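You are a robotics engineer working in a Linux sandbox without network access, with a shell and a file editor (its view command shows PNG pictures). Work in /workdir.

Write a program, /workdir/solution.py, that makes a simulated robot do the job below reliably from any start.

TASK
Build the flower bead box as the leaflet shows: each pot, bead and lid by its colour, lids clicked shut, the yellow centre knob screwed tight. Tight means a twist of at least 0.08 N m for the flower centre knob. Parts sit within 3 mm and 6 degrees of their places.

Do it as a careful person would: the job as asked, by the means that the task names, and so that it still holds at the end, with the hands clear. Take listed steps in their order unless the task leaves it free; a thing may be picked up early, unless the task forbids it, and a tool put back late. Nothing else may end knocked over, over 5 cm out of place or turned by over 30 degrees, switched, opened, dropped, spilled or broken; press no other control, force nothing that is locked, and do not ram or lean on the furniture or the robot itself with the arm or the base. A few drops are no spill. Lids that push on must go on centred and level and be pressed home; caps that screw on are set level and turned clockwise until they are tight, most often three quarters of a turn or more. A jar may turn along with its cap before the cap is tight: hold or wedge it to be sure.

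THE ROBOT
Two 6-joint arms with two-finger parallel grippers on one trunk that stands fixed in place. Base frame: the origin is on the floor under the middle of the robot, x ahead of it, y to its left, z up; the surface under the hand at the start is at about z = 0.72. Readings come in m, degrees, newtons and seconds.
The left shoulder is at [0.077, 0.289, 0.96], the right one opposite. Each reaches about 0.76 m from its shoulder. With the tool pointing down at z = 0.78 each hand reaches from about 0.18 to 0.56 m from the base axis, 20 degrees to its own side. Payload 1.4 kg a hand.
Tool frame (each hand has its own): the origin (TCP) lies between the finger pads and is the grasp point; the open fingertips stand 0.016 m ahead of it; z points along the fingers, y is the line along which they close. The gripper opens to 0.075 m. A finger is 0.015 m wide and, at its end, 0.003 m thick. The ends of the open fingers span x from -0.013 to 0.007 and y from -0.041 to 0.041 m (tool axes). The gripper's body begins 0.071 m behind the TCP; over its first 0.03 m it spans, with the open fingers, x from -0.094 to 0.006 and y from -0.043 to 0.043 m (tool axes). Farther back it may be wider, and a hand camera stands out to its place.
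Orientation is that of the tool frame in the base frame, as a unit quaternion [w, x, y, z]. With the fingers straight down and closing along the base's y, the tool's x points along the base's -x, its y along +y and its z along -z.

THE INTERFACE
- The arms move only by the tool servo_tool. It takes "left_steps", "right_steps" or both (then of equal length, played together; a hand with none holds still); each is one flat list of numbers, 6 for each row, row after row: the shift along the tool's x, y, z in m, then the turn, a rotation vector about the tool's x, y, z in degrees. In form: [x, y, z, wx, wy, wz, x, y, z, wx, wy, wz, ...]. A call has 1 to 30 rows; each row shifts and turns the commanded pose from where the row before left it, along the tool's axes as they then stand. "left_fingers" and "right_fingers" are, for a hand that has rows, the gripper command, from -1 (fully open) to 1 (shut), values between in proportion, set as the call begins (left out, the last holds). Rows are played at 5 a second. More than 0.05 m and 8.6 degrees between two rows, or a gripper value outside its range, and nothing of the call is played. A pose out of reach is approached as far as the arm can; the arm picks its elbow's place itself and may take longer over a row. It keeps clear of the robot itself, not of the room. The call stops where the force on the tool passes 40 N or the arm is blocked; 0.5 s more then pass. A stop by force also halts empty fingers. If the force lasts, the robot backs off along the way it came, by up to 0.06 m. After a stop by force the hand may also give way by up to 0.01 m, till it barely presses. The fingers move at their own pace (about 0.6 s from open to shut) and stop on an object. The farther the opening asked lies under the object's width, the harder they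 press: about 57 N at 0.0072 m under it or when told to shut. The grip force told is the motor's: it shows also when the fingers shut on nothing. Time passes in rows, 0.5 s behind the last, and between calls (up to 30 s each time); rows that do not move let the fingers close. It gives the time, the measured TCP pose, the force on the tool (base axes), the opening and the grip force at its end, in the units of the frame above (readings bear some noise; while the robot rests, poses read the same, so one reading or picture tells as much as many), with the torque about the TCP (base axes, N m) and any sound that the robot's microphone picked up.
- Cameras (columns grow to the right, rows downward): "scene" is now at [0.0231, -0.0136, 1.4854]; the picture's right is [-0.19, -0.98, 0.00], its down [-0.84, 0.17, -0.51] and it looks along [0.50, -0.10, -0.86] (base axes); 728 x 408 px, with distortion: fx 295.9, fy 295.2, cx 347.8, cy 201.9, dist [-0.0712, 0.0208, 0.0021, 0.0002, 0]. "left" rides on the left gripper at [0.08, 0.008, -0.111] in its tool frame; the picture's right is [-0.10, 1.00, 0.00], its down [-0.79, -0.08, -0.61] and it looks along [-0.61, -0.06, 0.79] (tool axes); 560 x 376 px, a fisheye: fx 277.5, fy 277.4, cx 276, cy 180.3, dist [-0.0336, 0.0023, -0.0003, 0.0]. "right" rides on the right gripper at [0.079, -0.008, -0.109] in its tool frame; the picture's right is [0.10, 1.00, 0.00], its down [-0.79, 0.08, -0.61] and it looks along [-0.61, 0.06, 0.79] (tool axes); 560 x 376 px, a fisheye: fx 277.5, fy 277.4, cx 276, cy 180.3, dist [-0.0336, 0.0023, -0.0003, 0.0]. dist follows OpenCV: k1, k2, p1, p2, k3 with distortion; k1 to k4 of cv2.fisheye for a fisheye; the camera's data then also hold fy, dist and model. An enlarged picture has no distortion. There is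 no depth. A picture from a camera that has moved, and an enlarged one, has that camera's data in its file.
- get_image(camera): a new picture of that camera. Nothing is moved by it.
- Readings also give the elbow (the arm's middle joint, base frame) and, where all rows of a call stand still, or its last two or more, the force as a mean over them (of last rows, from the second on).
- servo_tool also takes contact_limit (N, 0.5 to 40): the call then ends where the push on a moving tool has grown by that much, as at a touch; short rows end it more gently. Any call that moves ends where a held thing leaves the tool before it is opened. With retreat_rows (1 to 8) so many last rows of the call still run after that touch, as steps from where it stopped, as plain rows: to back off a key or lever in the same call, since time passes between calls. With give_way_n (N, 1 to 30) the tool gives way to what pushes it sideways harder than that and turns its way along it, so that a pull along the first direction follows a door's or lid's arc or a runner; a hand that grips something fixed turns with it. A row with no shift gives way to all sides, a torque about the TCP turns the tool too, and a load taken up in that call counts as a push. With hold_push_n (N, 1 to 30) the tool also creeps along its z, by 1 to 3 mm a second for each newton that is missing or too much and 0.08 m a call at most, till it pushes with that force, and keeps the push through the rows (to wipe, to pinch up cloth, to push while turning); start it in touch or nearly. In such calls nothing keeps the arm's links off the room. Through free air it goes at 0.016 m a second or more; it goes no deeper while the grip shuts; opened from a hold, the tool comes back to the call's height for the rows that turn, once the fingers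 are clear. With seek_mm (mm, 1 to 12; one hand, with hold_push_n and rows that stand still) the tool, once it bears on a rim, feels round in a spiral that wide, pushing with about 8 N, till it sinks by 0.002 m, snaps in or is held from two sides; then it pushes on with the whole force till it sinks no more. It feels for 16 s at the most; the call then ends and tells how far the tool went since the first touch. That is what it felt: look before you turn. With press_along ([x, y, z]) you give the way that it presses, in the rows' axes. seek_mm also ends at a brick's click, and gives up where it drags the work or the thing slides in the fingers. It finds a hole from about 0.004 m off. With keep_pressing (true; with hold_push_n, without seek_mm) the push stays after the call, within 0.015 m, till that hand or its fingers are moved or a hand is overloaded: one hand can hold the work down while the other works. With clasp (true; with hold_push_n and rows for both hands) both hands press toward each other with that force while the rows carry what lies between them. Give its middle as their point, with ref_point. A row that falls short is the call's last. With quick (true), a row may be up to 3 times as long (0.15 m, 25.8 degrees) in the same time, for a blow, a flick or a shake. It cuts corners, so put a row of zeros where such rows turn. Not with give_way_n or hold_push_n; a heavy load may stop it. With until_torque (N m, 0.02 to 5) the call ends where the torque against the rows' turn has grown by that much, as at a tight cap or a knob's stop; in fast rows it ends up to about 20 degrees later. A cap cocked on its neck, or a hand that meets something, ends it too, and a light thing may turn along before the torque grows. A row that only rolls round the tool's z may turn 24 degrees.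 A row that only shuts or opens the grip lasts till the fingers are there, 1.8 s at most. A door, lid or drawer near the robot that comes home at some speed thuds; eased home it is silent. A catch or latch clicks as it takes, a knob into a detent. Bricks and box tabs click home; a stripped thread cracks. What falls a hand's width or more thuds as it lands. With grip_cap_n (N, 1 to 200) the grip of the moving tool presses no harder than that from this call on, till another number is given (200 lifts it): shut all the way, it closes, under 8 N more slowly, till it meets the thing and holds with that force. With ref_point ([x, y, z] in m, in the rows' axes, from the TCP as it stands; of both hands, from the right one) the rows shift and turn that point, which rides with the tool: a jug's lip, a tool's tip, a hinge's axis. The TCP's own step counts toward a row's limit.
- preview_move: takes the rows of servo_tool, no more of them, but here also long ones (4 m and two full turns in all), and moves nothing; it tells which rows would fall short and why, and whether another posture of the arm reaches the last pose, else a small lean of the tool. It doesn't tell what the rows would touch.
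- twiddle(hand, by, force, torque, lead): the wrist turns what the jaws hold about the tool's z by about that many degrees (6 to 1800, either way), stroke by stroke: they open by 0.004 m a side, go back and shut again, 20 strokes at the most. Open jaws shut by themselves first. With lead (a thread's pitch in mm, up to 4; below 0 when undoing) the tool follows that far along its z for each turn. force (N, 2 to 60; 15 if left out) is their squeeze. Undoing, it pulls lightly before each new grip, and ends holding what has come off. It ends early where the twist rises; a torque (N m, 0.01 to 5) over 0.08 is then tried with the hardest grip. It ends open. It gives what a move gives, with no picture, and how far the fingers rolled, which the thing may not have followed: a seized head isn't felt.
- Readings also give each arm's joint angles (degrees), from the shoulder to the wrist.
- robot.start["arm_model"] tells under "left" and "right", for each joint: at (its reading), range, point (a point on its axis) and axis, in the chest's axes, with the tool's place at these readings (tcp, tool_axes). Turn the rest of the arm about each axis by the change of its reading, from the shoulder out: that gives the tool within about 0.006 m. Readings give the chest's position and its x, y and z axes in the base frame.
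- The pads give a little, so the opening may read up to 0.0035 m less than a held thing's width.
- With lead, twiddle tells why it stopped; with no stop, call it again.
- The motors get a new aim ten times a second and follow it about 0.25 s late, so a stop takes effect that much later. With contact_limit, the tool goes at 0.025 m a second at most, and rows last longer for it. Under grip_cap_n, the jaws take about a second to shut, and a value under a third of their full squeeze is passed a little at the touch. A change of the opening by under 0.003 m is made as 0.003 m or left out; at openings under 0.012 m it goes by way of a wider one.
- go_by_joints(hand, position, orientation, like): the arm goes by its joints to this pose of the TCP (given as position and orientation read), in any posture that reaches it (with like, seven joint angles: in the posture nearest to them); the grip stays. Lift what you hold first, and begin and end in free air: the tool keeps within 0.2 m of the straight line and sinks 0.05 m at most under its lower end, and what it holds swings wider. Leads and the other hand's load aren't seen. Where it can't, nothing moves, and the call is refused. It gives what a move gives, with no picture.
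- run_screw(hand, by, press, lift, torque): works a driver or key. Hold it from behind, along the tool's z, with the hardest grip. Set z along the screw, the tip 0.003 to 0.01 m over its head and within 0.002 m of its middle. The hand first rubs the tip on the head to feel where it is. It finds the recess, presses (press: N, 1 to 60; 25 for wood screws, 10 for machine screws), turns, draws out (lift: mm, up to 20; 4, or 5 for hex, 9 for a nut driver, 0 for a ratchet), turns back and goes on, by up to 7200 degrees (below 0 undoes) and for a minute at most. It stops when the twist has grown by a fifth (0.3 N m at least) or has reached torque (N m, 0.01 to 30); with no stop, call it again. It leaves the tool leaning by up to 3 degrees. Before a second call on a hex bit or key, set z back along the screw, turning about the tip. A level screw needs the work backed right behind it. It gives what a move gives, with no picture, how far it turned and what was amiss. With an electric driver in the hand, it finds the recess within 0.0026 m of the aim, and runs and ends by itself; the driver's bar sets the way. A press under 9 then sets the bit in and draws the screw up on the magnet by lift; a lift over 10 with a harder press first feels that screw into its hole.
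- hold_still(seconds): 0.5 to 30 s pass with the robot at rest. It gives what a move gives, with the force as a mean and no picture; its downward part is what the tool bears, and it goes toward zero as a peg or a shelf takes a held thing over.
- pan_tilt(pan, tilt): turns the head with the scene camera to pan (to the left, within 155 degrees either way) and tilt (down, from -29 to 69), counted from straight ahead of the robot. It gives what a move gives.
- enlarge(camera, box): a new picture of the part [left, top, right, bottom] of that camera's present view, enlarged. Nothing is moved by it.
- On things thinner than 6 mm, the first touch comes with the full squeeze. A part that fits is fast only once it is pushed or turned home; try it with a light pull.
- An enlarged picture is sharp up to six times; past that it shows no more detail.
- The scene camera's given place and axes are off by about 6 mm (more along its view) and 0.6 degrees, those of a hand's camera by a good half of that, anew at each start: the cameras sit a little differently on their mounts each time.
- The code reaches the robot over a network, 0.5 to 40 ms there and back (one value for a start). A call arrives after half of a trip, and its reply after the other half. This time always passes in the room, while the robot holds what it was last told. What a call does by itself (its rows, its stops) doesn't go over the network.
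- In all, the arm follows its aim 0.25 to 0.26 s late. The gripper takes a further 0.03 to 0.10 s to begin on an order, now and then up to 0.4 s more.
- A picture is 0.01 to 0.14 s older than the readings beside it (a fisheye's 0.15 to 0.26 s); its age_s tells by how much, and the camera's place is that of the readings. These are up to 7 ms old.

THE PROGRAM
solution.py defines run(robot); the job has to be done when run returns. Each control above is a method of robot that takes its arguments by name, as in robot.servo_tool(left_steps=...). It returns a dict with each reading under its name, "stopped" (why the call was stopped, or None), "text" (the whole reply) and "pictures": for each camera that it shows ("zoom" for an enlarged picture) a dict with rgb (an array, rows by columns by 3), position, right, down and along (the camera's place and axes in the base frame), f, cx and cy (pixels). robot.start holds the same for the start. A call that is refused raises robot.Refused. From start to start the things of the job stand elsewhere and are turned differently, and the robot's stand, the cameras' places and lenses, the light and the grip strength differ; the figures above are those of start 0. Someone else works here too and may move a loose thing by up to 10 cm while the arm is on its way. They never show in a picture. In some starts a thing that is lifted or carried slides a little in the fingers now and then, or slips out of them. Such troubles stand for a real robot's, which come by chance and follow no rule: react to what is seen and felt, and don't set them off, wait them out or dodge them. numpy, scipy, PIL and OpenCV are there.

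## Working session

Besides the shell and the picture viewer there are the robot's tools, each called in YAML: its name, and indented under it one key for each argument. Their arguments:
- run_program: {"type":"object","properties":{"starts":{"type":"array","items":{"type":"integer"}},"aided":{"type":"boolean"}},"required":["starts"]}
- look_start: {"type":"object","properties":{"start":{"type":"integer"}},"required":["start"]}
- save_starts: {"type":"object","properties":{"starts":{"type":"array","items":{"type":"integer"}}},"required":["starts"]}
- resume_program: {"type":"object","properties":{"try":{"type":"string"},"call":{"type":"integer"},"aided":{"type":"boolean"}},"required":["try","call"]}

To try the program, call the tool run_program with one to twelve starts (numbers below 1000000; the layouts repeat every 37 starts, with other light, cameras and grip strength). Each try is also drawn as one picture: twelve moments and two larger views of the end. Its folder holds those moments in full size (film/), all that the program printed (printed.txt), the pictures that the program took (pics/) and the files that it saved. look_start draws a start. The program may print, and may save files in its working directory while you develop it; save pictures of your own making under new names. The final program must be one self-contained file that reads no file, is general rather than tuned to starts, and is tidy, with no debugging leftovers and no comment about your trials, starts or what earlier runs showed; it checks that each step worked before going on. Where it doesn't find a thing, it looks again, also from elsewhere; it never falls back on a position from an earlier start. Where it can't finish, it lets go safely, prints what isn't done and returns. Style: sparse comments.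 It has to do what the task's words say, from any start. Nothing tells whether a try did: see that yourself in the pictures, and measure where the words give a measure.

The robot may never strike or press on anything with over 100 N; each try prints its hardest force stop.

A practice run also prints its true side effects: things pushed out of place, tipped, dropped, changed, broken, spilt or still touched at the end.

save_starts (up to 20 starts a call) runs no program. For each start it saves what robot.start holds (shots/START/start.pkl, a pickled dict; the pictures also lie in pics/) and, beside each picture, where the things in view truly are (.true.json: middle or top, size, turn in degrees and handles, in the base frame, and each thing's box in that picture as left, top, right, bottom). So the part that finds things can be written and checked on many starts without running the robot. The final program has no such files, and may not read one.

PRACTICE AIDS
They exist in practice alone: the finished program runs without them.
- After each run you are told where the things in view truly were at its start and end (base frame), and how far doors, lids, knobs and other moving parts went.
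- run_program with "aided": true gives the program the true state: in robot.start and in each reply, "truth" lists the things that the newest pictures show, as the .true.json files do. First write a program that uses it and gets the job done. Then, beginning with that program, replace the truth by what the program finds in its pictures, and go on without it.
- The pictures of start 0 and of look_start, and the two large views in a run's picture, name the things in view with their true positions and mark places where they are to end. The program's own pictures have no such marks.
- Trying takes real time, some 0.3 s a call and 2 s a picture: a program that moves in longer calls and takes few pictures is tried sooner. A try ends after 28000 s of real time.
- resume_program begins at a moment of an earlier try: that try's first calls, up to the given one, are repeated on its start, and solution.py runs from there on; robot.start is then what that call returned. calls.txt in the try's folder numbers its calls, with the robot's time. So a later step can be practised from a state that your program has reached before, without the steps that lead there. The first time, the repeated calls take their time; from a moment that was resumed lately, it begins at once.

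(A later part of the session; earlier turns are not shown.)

```bash
cd /workdir && ls && wc -l src/*.py && cat src/30_picture.py
```

```text
bias.py
bias2.py
build.py
cal.py
cal_008_start1.pkl
cal_008_start18.pkl
dbg.py
dev
drv1.py
drv2.py
drv3.py
drv4.py
drv5.py
drv6.py
drv7.py
drv8.py
drv9.py
drv_r.py
ed.py
final_032.py
fr.py
fr2.py
fr3.py
fr4.py
geo.py
geo2.py
geo3.py
lg.sh
lib.py
m.png
m1.png
m2.png
m3.png
mont.py
nud.pkl
pics
pl1.py
plot.py
rect.py
runs
shots
solution.py
src
src_021
src_023
src_025
src_028
src_030
src_032
src_033
start0
stats.py
summ.py
summ2.py
sunk.pkl
t1.py
t10.py
t11.py
t12.py
t13.py
t14.py
t15.py
t16.py
t17.py
t18.py
t19.py
t2.py
t20.py
t21.py
t22.out
t22.py
t23.py
t24.py
t3.py
t4.py
t5.py
t6.py
t7.py
t8.py
t9.py
tau.py
tau2.py
vw.py
  125 src/10_geom.py
  123 src/20_shapes.py
  208 src/30_picture.py
  324 src/40_arm.py
  189 src/50_scene.py
  169 src/60_plan.py
  294 src/70_job.py
  329 src/80_steps.py
 1761 total
# ---------------------------------------------------------------- pictures

HUES = {  # hue from, hue to, least saturation
    "red": (347, 368, 0.5), "orange": (11, 35, 0.55), "yellow": (41, 58, 0.55), "teal": (166, 190, 0.45),
    "blue": (210, 234, 0.5), "purple": (241, 268, 0.28), "pink": (308, 343, 0.17), "mat": (150, 190, 0.2),
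}


class Picture:
    def __init__(self, data, white=None):
        self.rgb = np.ascontiguousarray(data["rgb"])
        u, _, v = np.linalg.svd(np.array([data["right"], data["down"], data["along"]]).T)
        self.pose = shift(*data["position"])
        self.pose[:3, :3] = u @ v
        self.f = np.array([data["f"], data.get("fy", data["f"])])
        self.centre = np.array([data["cx"], data["cy"]])
        self.size = np.array(self.rgb.shape[1::-1])
        self.model, self.k = data.get("model"), data.get("dist")
        self.smooth = cv2.GaussianBlur(self.rgb.astype(np.float32), (0, 0), 0.9)
        self.white = self.grey() if white is None else white
        self.blockers = []
        self.slopes = {}

    def grey(self):
        px = self.smooth.reshape(-1, 3)
        top = px.max(1)
        px = px[(top - px.min(1) < 0.22 * top) & (top < 250)]
        return np.median(px[px.mean(1) > 0.7 * np.percentile(px.mean(1), 90)], 0)

    @property
    def eye(self):
        return origin(self.pose)

    def pixel(self, X):
        k = self.k
        if self.model == "fisheye":
            r = np.hypot(X[..., 0], X[..., 1]) + 1e-12
            a = np.arctan2(r, X[..., 2])
            u = X[..., :2] * (a * np.polyval([k[3], k[2], k[1], k[0], 1], a * a) / r)[..., None]
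        else:
            u = X[..., :2] / np.maximum(X[..., 2:], 1e-3)
            if self.model == "radial":
                x, y = u[..., 0], u[..., 1]
                r2 = x * x + y * y
                g = np.polyval([k[4], k[1], k[0], 1], r2)
                u = np.stack([x * g + 2 * k[2] * x * y + k[3] * (r2 + 2 * x * x),
                              y * g + k[2] * (r2 + 2 * y * y) + 2 * k[3] * x * y], -1)
        return u * self.f + self.centre

    def project(self, points):
        return self.pixel((np.asarray(points, float) - self.eye) @ self.pose[:3, :3])

    def ground(self, uv, z):
        """Where the ray through a pixel meets the height z."""
        X = np.r_[(np.asarray(uv) - self.centre) / self.f, 1.0]
        for _ in range(40):
            X[:2] += (uv - self.pixel(X)) / self.f
        d = self.pose[:3, :3] @ X
        return self.eye + d * (z - self.eye[2]) / min(d[2], -1e-3)

    def slide(self, T, height, doubt=0.0):
        """Moves a pose along the line of sight towards its height: a bead's size tells its distance poorly."""
        ray = origin(T) - self.eye
        step = ray * (height - T[2, 3]) / ray[2]
        own = 0.06 * np.linalg.norm(ray) * ray[2]
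        return shift(*step * own ** 2 / (own ** 2 + doubt ** 2)) @ T if np.linalg.norm(step) < 9 * MM else T

    def scale(self, point):
        """Metres per pixel at a point."""
        return np.linalg.norm(point - self.eye) / self.f[0]

    def inside(self, uv, margin=4):
        return ((uv >= margin) & (uv < self.size - margin)).all(-1)

    def mask(self, colour):
        if not hasattr(self, "hsv"):
            self.hsv = cv2.cvtColor((self.smooth / self.white).astype(np.float32), cv2.COLOR_RGB2HSV)
        low, high, saturation = HUES[colour]
        h, s, v = np.moveaxis(self.hsv, -1, 0)
        found = ((h - low) % 360 < high - low) & (s > saturation) & (v > 0.08)
        return cv2.morphologyEx(found.astype(np.uint8), cv2.MORPH_OPEN, np.ones((3, 3), np.uint8))

    def blobs(self, colour, z):
        """(place, area, cut by the picture's edge) for each patch of a colour, holes filled."""
        found = []
        for contour in cv2.findContours(self.mask(colour), cv2.RETR_EXTERNAL, cv2.CHAIN_APPROX_NONE)[0]:
            m = cv2.moments(contour)
            if m["m00"] > 12:
                p = self.ground(np.array([m["m10"], m["m01"]]) / m["m00"], z)
                area = (m["m00"] + len(contour) / 2) * self.scale(p) ** 2
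                found.append((p, area, not self.inside(contour[:, 0], 2).all()))
        return found

    def sample(self, image, uv):
        flat = uv.reshape(len(uv), -1, 2).astype(np.float32)
        values = cv2.remap(image, flat[..., 0], flat[..., 1], cv2.INTER_LINEAR, borderMode=cv2.BORDER_REPLICATE)
        return values.reshape(*uv.shape[:-1], -1)

    def share(self, colour, points):
        """The share of these points that shows the colour."""
        uv = self.project(points)
        uv = uv[self.inside(uv) & ~self.hidden(points)]
        return self.sample(self.mask(colour), uv).mean() if len(uv) else 0.0

    def hidden(self, points, more=()):
        out = np.zeros(len(points), bool)
        for solid in [*self.blockers, *more]:
            a = points @ solid[:, :3].T + solid[:, 3] + 0.2 * MM
            b = solid[:, :3] @ self.eye + solid[:, 3] + 0.2 * MM
            t = a / np.where(np.abs(a - b) < 1e-12, 1e-12, a - b)
            enter = np.where(a > 0, np.where(b > 0, 2, t), 0).max(1)
            out |= enter < np.where((a <= 0) & (b > 0), t, 1).min(1)
        return out

    def edges(self, shape, T):
        """The shape's edge samples that this picture can show."""
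        eye = apply(inv(T), self.eye)
        E = shape.edges(eye)
        facing = (unit(eye - E[:, :3]) * E[:, 6:9]).sum(1)
        E = E[facing > -1e-9]
        P = apply(T, E[:, :3])
        return E[self.inside(self.project(P)) & ~self.hidden(P, shape.solids_at(T))]

    def trace(self, E, T):
        P = apply(T, E[:, :3])
        uv = self.project(P)
        return uv, unit(self.project(P + 1e-4 * E[:, 3:6] @ T[:3, :3].T) - uv)

    def match(self, shape, poses, reach, cell=0.6 * MM):
        """Slides each pose across the picture; gives (score, pose), the best first."""
        step = max(1, int(round(cell / self.scale(origin(poses[0])))))
        if step not in self.slopes:
            small = cv2.resize(self.smooth, None, fx=1 / step, fy=1 / step, interpolation=cv2.INTER_AREA)
            small = cv2.GaussianBlur(small, (0, 0), 0.6) if step > 1 else small
            gx, gy = cv2.Sobel(small, -1, 1, 0) / 8, cv2.Sobel(small, -1, 0, 1) / 8
            g = np.stack([np.linalg.norm(gx * np.cos(a) + gy * np.sin(a), axis=2)
                          for a in np.arange(12) * np.pi / 12])
            g /= g + 5
            self.slopes[step] = g - 0.8 * g.mean(0)
        k = max(1, int(reach / self.scale(origin(poses[0])) / step))
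        windows = np.lib.stride_tricks.sliding_window_view(
            np.pad(self.slopes[step], ((0, 0), (k, k + 1), (k, k + 1))), (2 * k + 1, 2 * k + 1), (1, 2))
        found = []
        for T in poses:
            E = self.edges(shape, T)
            if len(E) < 12:
                continue
            uv, along = self.trace(E, T)
            way = np.round(np.arctan2(-along[:, 0], along[:, 1]) / np.pi * 12).astype(int) % 12
            i, j = np.round((uv + 0.5) / step - 0.5).astype(int).T
            score = windows[way, j, i].sum(0) / len(E) ** 0.7
            v, u = np.unravel_index(score.argmax(), score.shape)
            depth = (origin(T) - self.eye) @ self.pose[:3, 2]
            move = self.pose[:3, :2] @ (np.array([u - k, v - k]) * step / self.f) * depth
            found.append((score.max(), shift(*move) @ T))
        return sorted(found, key=lambda item: -item[0])

    def fit(self, shape, T, reach=1.5 * MM, slack=(0.02, 0.02, 0.02, 10, 10, 10), about=None):
        """Pulls the shape's edges onto the picture's; gives the pose and the share of edges found."""
        about = T if about is None else about
        stiff = 1 / np.r_[slack[:3], np.radians(slack[3:])] ** 2
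        first = max(reach / self.scale(origin(T)), 2)
        for sigma in np.geomspace(first, 1, int(np.log(first) / 0.45) + 2):
            E = self.edges(shape, T)
            if len(E) < 12:
                return T, 0.0
            uv, along = self.trace(E, T)
            across = np.c_[along[:, 1], -along[:, 0]]
            s = np.arange(-int(2.5 * sigma + 3), int(2.5 * sigma + 3) + 1)
            grid = (uv[:, None, None] + s[:, None, None] * across[:, None, None]
                    + np.linspace(-2.5, 2.5, 5)[:, None] * along[:, None, None])
            profile = self.sample(self.smooth, grid).mean(2)
            g = np.linalg.norm(profile[:, 2:] - profile[:, :-2], axis=2) / 2
            a, b, c = g[:, :-2], g[:, 1:-1], g[:, 2:]
            strength = np.where((b >= a) & (b > c), b * b / (b * b + 6), 0)
            peaks = s[2:-2] + np.clip(0.5 * (a - c) / np.minimum(a - 2 * b + c, -1e-6), -1, 1)
            peaks += (uv * across).sum(1)[:, None]
            for _ in range(3):
                P = apply(T, E[:, :3])
                now = self.project(P)
                miss = peaks - (now * across).sum(1)[:, None]
                best = np.arange(len(E)), (strength * np.exp(-0.5 * (miss / sigma) ** 2)).argmax(1)
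                miss = miss[best]
                weight = strength[best] / (1 + (1.5 * miss / sigma) ** 2) ** 2 / (2 * sigma) ** 2
                G = np.stack([((self.project(P + 1e-5 * d) - now) * across).sum(1) * 1e5 for d in np.eye(3)], 1)
                J = np.c_[G, np.cross(P - origin(T), G)]
                back = np.r_[origin(about) - origin(T), np.radians(rotvec(about @ inv(T)))]
                d = np.linalg.solve((J.T * weight) @ J + np.diag(stiff), J.T @ (weight * miss) + stiff * back)
                T = placed(spin(np.degrees(d[3:])) @ T, origin(T) + d[:3])
        self.last = (E, now + miss[:, None] * across, across, weight)  #D
        return T, np.mean((np.abs(miss) < 1.5) & (strength[best] > 0.2))

    def locate(self, shape, T, reach=3 * MM, depth=0.01, yaws=(0,), tilt=0, slack=None, poses=None):
        """Searches round a pose: sideways by reach, along the view by the share depth."""
        size = np.ptp(shape.fixed[:, :3], axis=0).max()
        scales = 1 + np.linspace(-depth, depth, 1 + 2 * int(round(depth * size / (3 * MM) + 0.3 * (depth > 0))))
        tilts = [spin([a, b, 0]) for a, b in itertools.product({-tilt, 0, tilt}, repeat=2)]
        poses = [t @ T @ turn("z", a) for a in yaws for t in tilts] if poses is None else poses
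        poses = [placed(P, self.eye + (origin(T) - self.eye) * s) for P in poses for s in scales]
        cell = np.clip(size / 100, 0.35 * MM, 1.1 * MM)
        slack = (0.02, 0.02, 0.02, 10, 10, 10) if slack is None else slack
        best = T, 0.0
        for _, guess in self.match(shape, poses, reach, cell)[:max(3, 1800 // len(shape.fixed))] + [(0, T)]:
            found = self.fit(shape, guess, 2 * cell, slack, placed(guess, origin(T)))
            best = max(best, found, key=lambda item: item[1])
            if best[1] > 0.9:
                break
        return best
```

```bash
cd /workdir && cat src/50_scene.py && cat t23.py t24.py
```

```text
# ---------------------------------------------------------------- the table

REST = {"pot": 0.0, "lid": 0.0, "bead": 8.2 * MM, "lying": 9.6 * MM, "knob": 0.0, "foot": 0.0}  # origin's height
RADIUS = {"pot": 35 * MM, "lid": 35 * MM, "bead": 10 * MM, "knob": 28 * MM, "foot": 92 * MM}
REPEAT = {"pot": 360, "lid": 360, "bead": 0.01, "lying": 180, "knob": 36, "foot": 360}  # looks the same after this turn
HOME = {"pot": 0.0, "bead": 11.2 * MM, "lid": 18.2 * MM, "knob": 39.6 * MM, "foot": 0.0}  # above its seat or the table
PERCH = {"pot": 14 * MM, "bead": 20 * MM, "lid": 32 * MM, "knob": 45 * MM}  # about how high it lands on the foot
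HIDDEN = 0.235  # nearer than this, the plate may hide a thing from the scene camera
LEVEL = (0.02, 0.02, 0.002, 0.5, 0.5, 10)


def better(*fits):
    return max(fits, key=lambda fit: fit[1])


class Part:
    def __init__(self, kind, colour):
        self.kind, self.colour, self.shape = kind, colour, SHAPES[kind]
        self.pose = None
        self.surveyed = None  # its place in the scene camera, until it is touched
        self.mark = 0  # changes whenever it may have moved
        self.home = SEATS.get(colour, np.eye(4)) @ shift(z=HOME[kind])  # its place in the foot's frame
        self.fitted = None  # its pose on the foot

    def __str__(self):
        return "%s %s" % (self.colour, self.kind)

    @property
    def stance(self):
        return "lying" if self.kind == "bead" and 50 < tilt_of(self.pose) < 130 else self.kind

    @property
    def frame(self):
        """A level frame at the part; a lying bead's x runs along its hole."""
        return level(self.pose @ turn("y", -90) if self.stance == "lying" else self.pose)

    def put(self, pose, surveyed=False):
        self.pose, self.mark = pose, next(Table.marks)
        self.surveyed = origin(pose)[:2] if surveyed else np.full(2, np.nan)


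class Table:
    """Where the mat and the parts are."""
    marks = itertools.count(1)

    def __init__(self, robot):
        self.robot = robot
        self.foot, self.knob = Part("foot", "pink"), Part("knob", "yellow")
        self.parts = {(k, c): Part(k, c) for k in ("pot", "bead", "lid") for c in COLOURS}
        self.parts.update({("knob", "yellow"): self.knob, ("foot", "pink"): self.foot})
        self.lens = None

    def off_mat(self, p):
        """Distance from the mat's edge, below zero on the mat."""
        p = np.asarray(p)
        return (np.abs((p[..., :2] - self.mat_centre) @ self.mat_axes) - self.mat_half).max(-1)

    def surface(self, p):
        return np.where(self.off_mat(p) < 4 * MM, MAT, TABLE)  # nothing on the table has its middle that near the mat

    def where(self, part):
        return part.pose if part.fitted is None else self.foot.pose @ part.fitted

    def others(self, *excepted):
        return [(p, self.where(p)) for p in self.parts.values() if p not in excepted and self.where(p) is not None]

    def block(self, picture, *excepted):
        for part, T in self.others(*excepted):
            if part.fitted is None or self.foot not in excepted:
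                picture.blockers += [b @ inv(T) for b in part.shape.solids or part.shape.bodies]
        return picture

    def assembly(self):
        """The foot with what is fitted on it, as one shape."""
        shape = Shape([self.foot.shape.fixed])
        shape.solids = list(self.foot.shape.solids)
        for part in self.parts.values():
            if part.fitted is not None and part.kind != "bead":
                shape.solids += [b @ inv(part.fitted) for b in part.shape.bodies]
                if part.kind != "knob":
                    shape.fixed = np.vstack([shape.fixed, moved(part.shape.fixed, part.fitted)])
        return shape

    def find_mat(self, picture):
        xs, ys = np.arange(0.2, 0.95, 0.002), np.arange(-0.8, 0.8, 0.002)
        grid = np.stack(np.broadcast_arrays(xs[:, None], ys, MAT), -1)
        uv = picture.project(grid)
        green = picture.sample(picture.mask("mat") * np.float32(1), uv)[..., 0] * picture.inside(uv) > 0.5
        green = cv2.morphologyEx(green.astype(np.uint8), cv2.MORPH_OPEN, np.ones((3, 21), np.uint8))
        outline = max(cv2.findContours(green, cv2.RETR_EXTERNAL, cv2.CHAIN_APPROX_NONE)[0], key=cv2.contourArea)
        corners = cv2.boxPoints(cv2.minAreaRect(outline))[:, ::-1] * 0.002 + [xs[0], ys[0]]
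        sides = sorted([corners[1] - corners[0], corners[2] - corners[1]], key=np.linalg.norm)
        self.mat_centre, self.mat_axes = corners.mean(0), unit(np.array(sides)).T
        self.mat_half = np.linalg.norm(sides, axis=1) / 2 + MM
        self.front, self.back = self.mat_centre[0] + np.array([-1, 1]) * self.mat_half[0]

    def zoom(self, points):
        uv = self.lens.project(points)
        box = [int(v) for v in (*np.maximum(uv.min(0), 0), *np.minimum(uv.max(0), self.lens.size - 1))]
        data = self.robot.enlarge(camera="scene", box=box)["pictures"]["zoom"]
        picture = Picture(data, self.lens.white)
        keep_picture(None, data, picture)  #D
        return picture

    def overview(self):
        """Enlarged scene pictures that cover the work area."""
        if self.lens is None:
            self.robot.pan_tilt(pan=0, tilt=60)
            self.lens = Picture(self.robot.get_image(camera="scene")["pictures"]["scene"])
            self.find_mat(self.lens)
        rows = ((0.19, self.front + 0.08), (self.front - 0.03, self.back - 0.03))
        return [self.zoom([(x, self.mat_centre[1] + y + dy, MAT) for x in xs for dy in (-0.22, 0.22)])
                for xs in rows for y in (-0.31, 0, 0.31)]

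    def patches(self, picture, colour):
        return [(p, area) for p, area, cut in picture.blobs(colour, TABLE + 15 * MM)
                if not cut and area > 0.6e-4 and 0.12 < p[0] < self.back - 0.015
                and abs(p[1] - self.mat_centre[1]) < 0.6]

    def spot_foot(self, picture):
        """Finds the ring of five colours, then the foot's edges; gives the pose and how well it fits."""
        seats = np.array([complex(*origin(T)[:2]) for T in SEATS.values()])
        dots = [np.array([complex(*p[:2]) for p, _ in self.patches(picture, c)] + [9]) for c in COLOURS]
        best = 0.09, None, None
        for i, j in itertools.combinations(range(5), 2):
            for a, b in itertools.product(dots[i][:-1], dots[j][:-1]):
                way = np.exp(1j * np.angle((b - a) / (seats[j] - seats[i])))
                middle = (a + b - way * (seats[i] + seats[j])) / 2
                wanted = middle + way * seats
                nearest = np.array([d[np.abs(d - w).argmin()] for d, w in zip(dots, wanted)])
                misses = np.minimum(np.abs(nearest - wanted), 0.03)
                if misses.sum() < best[0]:
                    T = shift(middle.real, middle.imag, self.surface((middle.real, middle.imag)))
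                    T = T @ turn("z", np.angle(way, deg=True))
                    best = misses.sum(), T, np.where(misses < 0.03, nearest, np.nan)
        _, T, found = best
        if T is None:
            return None, 0.0
        if picture.eye[2] > 1.2:
            return picture.locate(self.assembly(), T, 0.025, 0, range(-12, 13, 3), slack=LEVEL)
        seen = np.isfinite(found)
        points = origin(np.array(list(SEATS.values())))[seen]
        uv = picture.project(lift(np.c_[found.real, found.imag][seen], TABLE + 15 * MM))

        def pose(x):
            return shift(*x[:3] * MM) @ T @ spin(x[3:])

        def misfit(x):
            miss = (picture.project(apply(pose(x), points)) - uv) * picture.scale(origin(T)) / MM
            return np.r_[miss.ravel(), x / [30, 30, 15, 3, 3, 10]]

        T = pose(least_squares(misfit, np.zeros(6), loss="soft_l1").x)
        return picture.locate(self.assembly(), T, 6 * MM, 0.04, (-2, 0, 2), 2.5)

    def find_foot(self, pictures):
        T, quality = better(*map(self.spot_foot, pictures))
        if quality > 0.4:
            self.foot.put(placed(level(T), [*origin(T)[:2], self.surface(origin(T))]), True)
            log("  foot at", origin(T), yaw_of(T), quality)  #D
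        return quality > 0.4

    def readings(self, picture, colour, p, area):
        """What a patch of colour may be: (score, part, pose)."""
        for kind in ["knob"] if colour == "yellow" else ["bead"] if area < 7e-4 else ["pot", "lid"]:
            part, floor = self.parts[kind, colour], self.surface(p)
            middle = picture.ground(picture.project(p), floor + (12 if kind == "pot" else 8) * MM)
            T, quality = shift(*middle[:2], floor + REST[kind]), 0.0
            if kind == "bead":
                quality = min(area / 2.8e-4, 2.8e-4 / area)
            elif area > 10e-4 and part.fitted is None:
                yaws = range(0, 36 if kind == "knob" else 360, 9)
                T, quality = picture.locate(part.shape, T, 12 * MM, 0, yaws, slack=LEVEL)
                show(str(part), picture, T, quality)  #D
            if quality > 0.45 and part.fitted is None:
                yield quality + 0.15 * (kind == "pot"), part, T  # a lid's outline fits a pot's rim as well
            if quality > 0.9:
                break

    def find_loose(self, pictures):
        """The best sighting of each part that is not on the foot."""
        readings, found = [], {}
        for picture, colour in itertools.product(pictures, COLOURS + ("yellow",)):
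            for p, area in self.patches(picture, colour):
                if apart(p, origin(self.foot.pose)) > 0.08 and apart(p, picture.eye) < 1.3 * (picture.eye[2] - TABLE):
                    readings += self.readings(picture, colour, p, area)
        for _, part, T in sorted(readings, key=lambda item: -item[0]):
            if all(apart(origin(T), origin(found[other])) > 0.025 for other in found if other.colour == part.colour):
                found.setdefault(part, T)
        return found
from t9 import *
lib.log=lambda *a:None; lib.show=lambda *a:None
def pk(run,n):
    d=pickle.load(open(f'runs/{run}/p{n:03d}.pkl','rb')); d['rgb']=cv2.imdecode(d['png'],1); C=Picture(d,d['white']); C.pose=d['pose']; return C,d
if __name__=='__main__':
    run='033_start58'; job=load(f'runs/{run}/ck_thebluebead.pkl'); t=job.table; ims=[]
    for n in list(range(126,132))+list(range(133,139)):
        C,d=pk(run,n); print(n,[(p.round(3).tolist(),round(a*1e4,1)) for p,a in t.patches(C,'teal')])
    for n in (125,129,130,131,132): C,d=pk(run,n); ims+=[C.rgb]
    print([(x['name'],x['centre']) for x in pk(run,132)[1]['truth'] if 'bead' in x['name']] if isinstance(pk(run,132)[1]['truth'],list) else pk(run,132)[1]['truth'])
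    C,d=pk(run,130); ims.append(np.dstack([C.mask('teal')*255]*3))
    save(ims,3,w=560)
from t23 import *
import json
rows=[]; D=[]
for run in sorted(glob.glob('runs/0[23]*/ck_findingtheparts.pkl')):
    run=run.split('/')[1]
    try: job=load(f'runs/{run}/ck_findingtheparts.pkl')
    except Exception: continue
    t=job.table; mats=[]; parts={}; fals=[]
    for n in range(1,7):
        C,d=pk(run,n)
        if 'hand' in d: continue
        C.mask('teal')
        if n>3:
            g=np.stack(np.meshgrid(np.arange(t.front+0.01,t.back-0.05,0.004),t.mat_centre[1]+np.arange(-0.42,0.42,0.004),MAT),-1).reshape(-1,3)
            for p,T in t.others(): g=g[apart(g,origin(T))>RADIUS[p.kind]+0.03]
            uv=C.project(g); uv=uv[C.inside(uv)]; mats.append(C.sample(C.hsv,uv))
        for k in('pot','lid','bead'):
            p=t.parts[k,'teal']
            if p.pose is not None:
                uv=C.project(apply(p.pose,p.shape.skin))
                if C.inside(uv).all(): parts[k]=C.sample(C.hsv,uv)
    M=np.vstack(mats)
    rows.append((np.median(M[:,1]),run,np.percentile(M[:,1],[50,99]).round(2),np.percentile(M[:,0],[1,50,99]).round(),np.percentile(M[:,2],[1,50,99]).round(2),{k:(np.percentile(v[:,1],[10,50]).round(2).tolist(),np.median(v[:,0]).round().item(),round(float(np.median(v[:,2])),2)) for k,v in parts.items()}))
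rows.sort(key=lambda r:r[0]); print(len(rows))
for r in rows[:6]+rows[len(rows)//2:len(rows)//2+3]+rows[-10:]: print(*r[1:])
```

```bash
cd /workdir && cat src/70_job.py
```

```text
# ---------------------------------------------------------------- looking and handling

SQUEEZE = {"pot": 25, "lid": 200, "bead": 20, "knob": 20, "foot": 45}
SPREAD = {"foot": 1.0, "pot": 2.0, "lid": 3.0, "knob": 3.0}  # how roughly a sighting calibrates
YAWS = {"bead": (0,), "knob": range(0, 36, 6)}
ANY_TILT = (0.02, 0.02, 0.02, 20, 20, 20)
BEAD_POSES = [np.eye(4)] + [turn("z", a) @ turn("y", b)
                            for b in (30, 60, 90) for a in range(0, 360 if b < 90 else 180, 12)]


class Worker:
    def __init__(self, robot):
        self.robot = robot
        self.arms = [Arm(robot, "left"), Arm(robot, "right")]
        self.table = Table(robot)
        self.plan = Planner(self.table, self.arms)
        self.foot = self.table.foot

    def park(self, arm):
        spot = tool((0.26, 0.49 * arm.side, 0.97), 43 * arm.side)
        if np.linalg.norm(origin(arm.pose) - origin(spot)) > 0.04:
            arm.travel(spot, 0.86)

    def use(self, arm):
        for other in self.arms:
            if other is not arm:
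                self.park(other)

    def survey(self):
        self.use(None)
        pictures = self.table.overview()
        if not self.table.find_foot(pictures):
            raise Trouble("the foot is not in view")
        found = self.table.find_loose(pictures)
        for part, T in self.table.others(self.foot):
            if part.fitted is None and T[0, 3] > HIDDEN and apart(origin(T), origin(self.foot.pose)) > 0.085:
                part.pose = None
        for part, T in found.items():
            part.put(T, True)

    def scan(self, x, y):
        """Looks for missing parts with a hand camera, as where the plate hides the table."""
        arm = self.arms[int(y < 0)]
        self.use(arm)
        arm.travel(tool((x, y, 0.905), 0, -25 if x < 0.35 else 10), 0.86, gap=OPEN)
        picture = arm.look()
        arm.white = picture.white = picture.grey() if x < 0.35 else arm.white
        for part, T in self.table.find_loose([picture]).items():
            if part.pose is None:
                part.put(T)

    def search(self, part):
        for x, y in itertools.product((0.29, 0.46), (0.13, -0.13, 0.36, -0.36)):
            if part.pose is None:
                self.scan(x, y)
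        if part.pose is None:
            raise Trouble("the %s is not to be found" % part)

    def calibrate(self, arm, ways):
        """Views the foot from several sides. The views count only if it stood still meanwhile."""
        self.use(arm)
        before, seen = self.foot.pose, []
        for view in self.plan.views(arm, origin(before), ways):
            arm.travel(view, 0.835, gap=OPEN)
            picture = self.table.block(arm.look(origin(before), 0.125), self.foot)
            T, quality = self.table.spot_foot(picture)
            show("calibration", picture, np.eye(4) if T is None else T, quality)  #D
            if quality > 0.7:
                seen.append(arm.sighting(T))
        self.survey()
        if apart(origin(before), origin(self.foot.pose)) > 4 * MM or abs(yaw_of(inv(before) @ self.foot.pose)) > 3:
            raise Trouble("the foot has moved")
        if len(seen) < 2:
            raise Trouble("the %s hand does not see the foot" % arm.hand)
        arm.learn(seen, self.foot.pose[2, 3], self.foot.mark, self.foot.surveyed, SPREAD["foot"])

    def find(self, picture, part, guess, reach, depth, sure=0.8):
        """Fits a part near a guess, first as it is expected to stand, then otherwise."""
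        shape = self.table.assembly() if part is self.foot else part.shape
        best = picture.locate(shape, guess, reach, depth, YAWS.get(part.kind, (-4, 0, 4)), slack=ANY_TILT)
        if best[1] < sure and part.kind == "bead":
            return better(best, picture.locate(shape, guess, reach, 0.04, slack=ANY_TILT, poses=BEAD_POSES))
        if best[1] < min(sure, 0.72):
            return better(best, picture.locate(shape, guess, max(reach, 10 * MM), 0.04, (-9, 0, 9), 9, ANY_TILT))
        return best

    def sight(self, arm, part, near=False):
        """Measures a loose part with the hand camera."""
        reach = 5 * MM if near else 18 * MM
        picture = self.table.block(arm.look(origin(part.pose), RADIUS[part.kind] + reach), part)
        T, quality = self.find(picture, part, part.pose, reach, 0.015 if near else 0.04)
        if quality < 0.75 and part.kind in ("pot", "lid") and not near:
            turned = picture.locate(part.shape, part.pose, 25 * MM, 0.04, range(0, 360, 9), slack=ANY_TILT)
            T, quality = better((T, quality), (turned[0], turned[1] - 0.1))
        show(str(part), picture, T, quality)  #D
        plain = quality > 0.8 and part.kind != "bead"  # glare may wash out a flat part's colour
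        if quality < 0.62 or not plain and picture.share(part.colour, apply(T, part.shape.skin)) < 0.3:
            if part is not self.foot:
                part.pose = None
            raise Trouble("the %s is not where it was" % part)
        if apart(origin(T), origin(part.pose)) > 14 * MM:
            part.put(T)
        part.pose, height = T, float(self.table.surface(origin(T) if np.isnan(part.surveyed[0]) else part.surveyed))
        if part.kind == "bead":
            part.pose = picture.slide(T, height + REST[part.stance], 1.2 * MM)
            log("  slid", origin(part.pose) * 1e3)  #D
        elif not near and abs(T[2, 3] - height) < 6 * MM and tilt_of(T) < 5:
            part.pose = arm.learn([arm.sighting(T)], height, part.mark, part.surveyed, SPREAD[part.kind])

    def check_grip(self, arm, picture=None, weight=1.0):
        """Measures how the part sits in the fingers. Unless it has slid, its distance and turn are averaged."""
        part, guess = arm.load, arm.pose @ arm.held
        if arm.gap < arm.width / 2:
            raise Trouble("the %s has left the fingers" % part)
        picture = picture or arm.look(origin(guess), RADIUS[part.kind] + 6 * MM)
        T, quality = self.find(picture, part, guess, 4 * MM, 0.012, 0.5 if part.kind == "bead" else 0.8)
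        show("held %s" % part, picture, T, quality)  #D
        if quality < 0.5:
            raise Trouble("the %s is not seen in the fingers" % part)
        ray, step, turned = unit(origin(T) - picture.eye), origin(T) - origin(guess), rotvec(T @ inv(guess))
        steady = np.linalg.norm(np.cross(ray, step)) < 0.9 * MM and abs(ray @ step) < 4.5 * MM
        arm.trust = arm.trust * steady + weight
        back = 1 - weight / arm.trust
        log("  in hand moved along", ray @ step * 1e3, "across", np.linalg.norm(np.cross(ray, step)) * 1e3, turned.round(1), "trust", arm.trust, "gap", arm.gap * 1e3)  #D
        T = placed(spin(-back * turned * (np.linalg.norm(turned) < 4)) @ T, origin(T) - back * ray * (ray @ step))
        arm.held = inv(arm.pose) @ T
        if arm.stance != "lying" and abs((arm.grip @ arm.held)[2, 2]) < np.cos(np.radians(22)):
            raise Trouble("the %s has turned in the fingers" % part)

    def gauge(self, arm, near=None, weight=1.0):
        """Measures the foot, and the part held over it, in one picture."""
        near = origin(arm.pose) if near is None else near
        picture = arm.look(0.6 * near + 0.4 * origin(self.foot.pose), 72 * MM)
        if arm.load:
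            self.check_grip(arm, picture, weight)
            picture.blockers += [b @ inv(arm.pose @ arm.held) for b in arm.load.shape.bodies]
        shape = self.table.assembly()
        T, quality = picture.locate(shape, self.foot.pose, 8 * MM, 0.015, (-2, 0, 2))
        if quality < 0.65:
            yaws = range(-15, 16, 3) if self.table.knob.fitted is None else range(-60, 12, 3)
            T, quality = better((T, quality), picture.locate(shape, self.foot.pose, 20 * MM, 0.03, yaws))
        show("foot", picture, T, quality)  #D
        if quality < 0.55:
            raise Trouble("the foot is not where it was")
        self.foot.pose = T
        return picture

    def floor(self, arm):
        """The least height of the tool on its way."""
        if not arm.load:
            return CARRY + 0.025
        hang = arm.pose[2, 3] - apply(arm.pose @ arm.held, arm.load.shape.corners)[:, 2].min()
        return CARRY + hang + 0.025 * (arm.load is self.foot)

    def pick(self, arm, part, grip):
        """Takes the part up; gives False if it lies otherwise than the grip was planned for."""
        stance, planned = part.stance, part.frame
        grips, step = GRIPS[stance], REPEAT[stance]
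        spare = grips.spare[grip]

        def frame():
            yaw = (yaw_of(part.frame) - yaw_of(planned) + step / 2) % step - step / 2
            return placed(planned @ turn("z", yaw), origin(part.pose))

        self.use(arm)
        arm.travel(above(planned @ grips.poses[grip], 0.05), self.floor(arm), gap=max(grips.gap[grip], 40 * MM))
        self.sight(arm, part)
        if part.stance != stance or apart(origin(frame()), origin(planned)) > 0.015 \
                or abs(yaw_of(inv(planned) @ frame())) > 20:
            return False
        goal = frame() @ grips.poses[grip]
        arm.move(above(goal, 0.028), gap=grips.gap[grip])
        arm.settle(above(goal, 0.028), within=spare / 6, tilt=2, depth=3 * MM, tries=4)
        arm.move(raised(goal, 6 * MM), 0.01)
        arm.settle(raised(goal, 4 * MM), within=spare / 7, tilt=2, depth=2.5 * MM, tries=3)
        self.sight(arm, part, True)
        if part.stance != stance:
            return False
        arm.settle(frame() @ grips.poses[grip], within=1.2 * MM, tilt=1.5, tries=6)
        arm.held, arm.grip, arm.stance, arm.spare = inv(arm.pose) @ part.pose, grips.poses[grip], stance, spare
        arm.held[1, 3], arm.trust = inv(arm.grip)[1, 3], 0.7
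        arm.shut(SQUEEZE[part.kind])
        part.put(part.pose)
        if abs(arm.gap - grips.width[grip]) > 5 * MM:
            raise Trouble("the fingers did not close on the %s" % part)
        arm.load, arm.width = part, arm.gap
        arm.move(above(arm.pose, 0.045 if part is self.foot else 0.022), 0.008)
        self.check_grip(arm)
        return True

    def release(self, arm, by=12 * MM):
        arm.load.put(arm.pose @ arm.held)
        arm.load = None
        arm.set_gap(arm.gap + min(by, arm.spare))
        arm.move(above(arm.pose, 0.04), 0.01)

    def carrying(self, arm, target):
        """The tool pose that puts the held part at a pose; a round part may be turned."""
        if arm.stance == "lying":
            return target @ arm.grip @ shift(*origin(inv(arm.grip)) - origin(arm.held))
        if arm.stance in ("bead", "knob"):
            held = arm.held @ turn("x", 180 * ((arm.grip @ arm.held)[2, 2] < 0))
            return target @ turn("z", yaw_of(arm.grip) - yaw_of(inv(held))) @ inv(held)
        return target @ inv(arm.held)

    def set_down(self, arm, target, sure=True):
        """Lowers the held part until it stands and lets go. Unless sure of the grip, it goes by feel."""
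        arm.travel(raised(self.carrying(arm, target), 0.03), self.floor(arm), 0.025)
        if sure:
            self.check_grip(arm)
        goal, point = self.carrying(arm, target), origin(arm.held)
        for height in [7] if sure else [20, 13, 7]:
            arm.move(raised(goal, height * MM), 0.008)
        arm.settle(raised(goal, 4 * MM), point, 3 * MM, 1.0, 1.2 * MM, 5 if sure else 2)
        friction = arm.stick.copy()
        for height in (1 * MM, -2 * MM, -4 * MM):
            if not arm.settle(raised(goal, height), point, 5 * MM, 3.0, 1.0 * MM, 2):
                break
        arm.stick = friction
        height = (apply(arm.pose, point) - apply(goal, point))[2]
        log("  down", height * 1e3)  #D
        if sure and height > 7 * MM:
            raise Trouble("something lies where the %s was to go" % arm.load)
        arm.play([arm.q])
        self.release(arm)

    def put_away(self, arm):
        """Sets what the hand holds on a free spot."""
        part = arm.load
        if abs((arm.grip @ arm.held)[2, 2]) < np.cos(np.radians(15)):
            arm.held = placed(inv(arm.grip), origin(arm.held))
        for height in (0, 3 * MM, 6 * MM):
            targets = raised(self.plan.spots_for(part), height)
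            cost = self.plan.effort(arm, self.carrying(arm, targets), hand_points(arm.gap + arm.spare), [part])
            if np.isfinite(cost.min()):
                return self.set_down(arm, targets[cost.argmin()], False)
        raise Trouble("no room for the %s" % part)

    def set_aside(self, part, away_from=None):
        goals = functools.partial(self.plan.spots_for, part, away_from)
        self.set_down(*self.bring(part, goals, False, away_from is None))

    def bring(self, part, goals, fine, make_room=True):
        """Takes a part, by way of a free spot if need be; gives the arm that holds it and its goal."""
        for _ in range(8):
            self.search(part)
            obstacle = make_room and self.plan.obstacle(part)
            if obstacle:
                self.set_aside(obstacle, part)
                continue
            lying = part.stance == "lying" and fine
            if lying:  # tipped most of the way, a bead falls on its flat end
                wanted = raised(self.plan.spots_for(part), 0.5 * MM)
                wanted = np.vstack([wanted @ turn("y", a) for a in (-TIP_UP, TIP_UP)])
            else:
                wanted = goals()
            arm, grip, target, final = self.plan.route(part, wanted, fine and not lying)
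            if self.pick(arm, part, grip):
                if final and not lying:
                    return arm, target
                self.set_down(arm, target)
        raise Trouble("the %s does not come within reach" % part)

    def look_below(self, arm, part, guess):
        """Looks for a part that has left the fingers where it would have landed."""
        part.put(guess)
        over_foot = apart(origin(guess), origin(self.foot.pose)) < RADIUS["foot"]
        drop = guess[2, 3] - self.table.surface(origin(guess)) - REST[part.stance] - over_foot * PERCH[part.kind]
        guess = raised(guess, -max(drop, 0))
        picture = arm.look(origin(guess), RADIUS[part.kind] + 0.03)
        T, quality = self.find(picture, part, guess, 25 * MM, 0.08)
        show("lost %s" % part, picture, T, quality)  #D
        part.pose = T if quality > 0.6 else None

    def recover(self):
        """Frees both hands and looks at the table anew."""
        reply = self.robot.hold_still(seconds=1.5)
        for arm in self.arms:
            arm.read(reply)
        for arm in self.arms:
            lost = arm.load if arm.load and arm.gap < arm.width / 2 else None
            if lost:
                arm.load, guess = None, arm.pose @ arm.held
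            if not arm.load and arm.pose[2, 3] < CARRY + 0.02:
                arm.set_gap(arm.gap + 5 * MM)
            arm.regain()
            if arm.pose[2, 3] < CARRY + 0.02:
                arm.move(above(arm.pose, 0.035), 0.01)
            if lost and lost is not self.foot:
                arm.set_gap(OPEN)
                self.look_below(arm, lost, guess)
            if arm.load:
                self.put_away(arm)
        self.survey()
```

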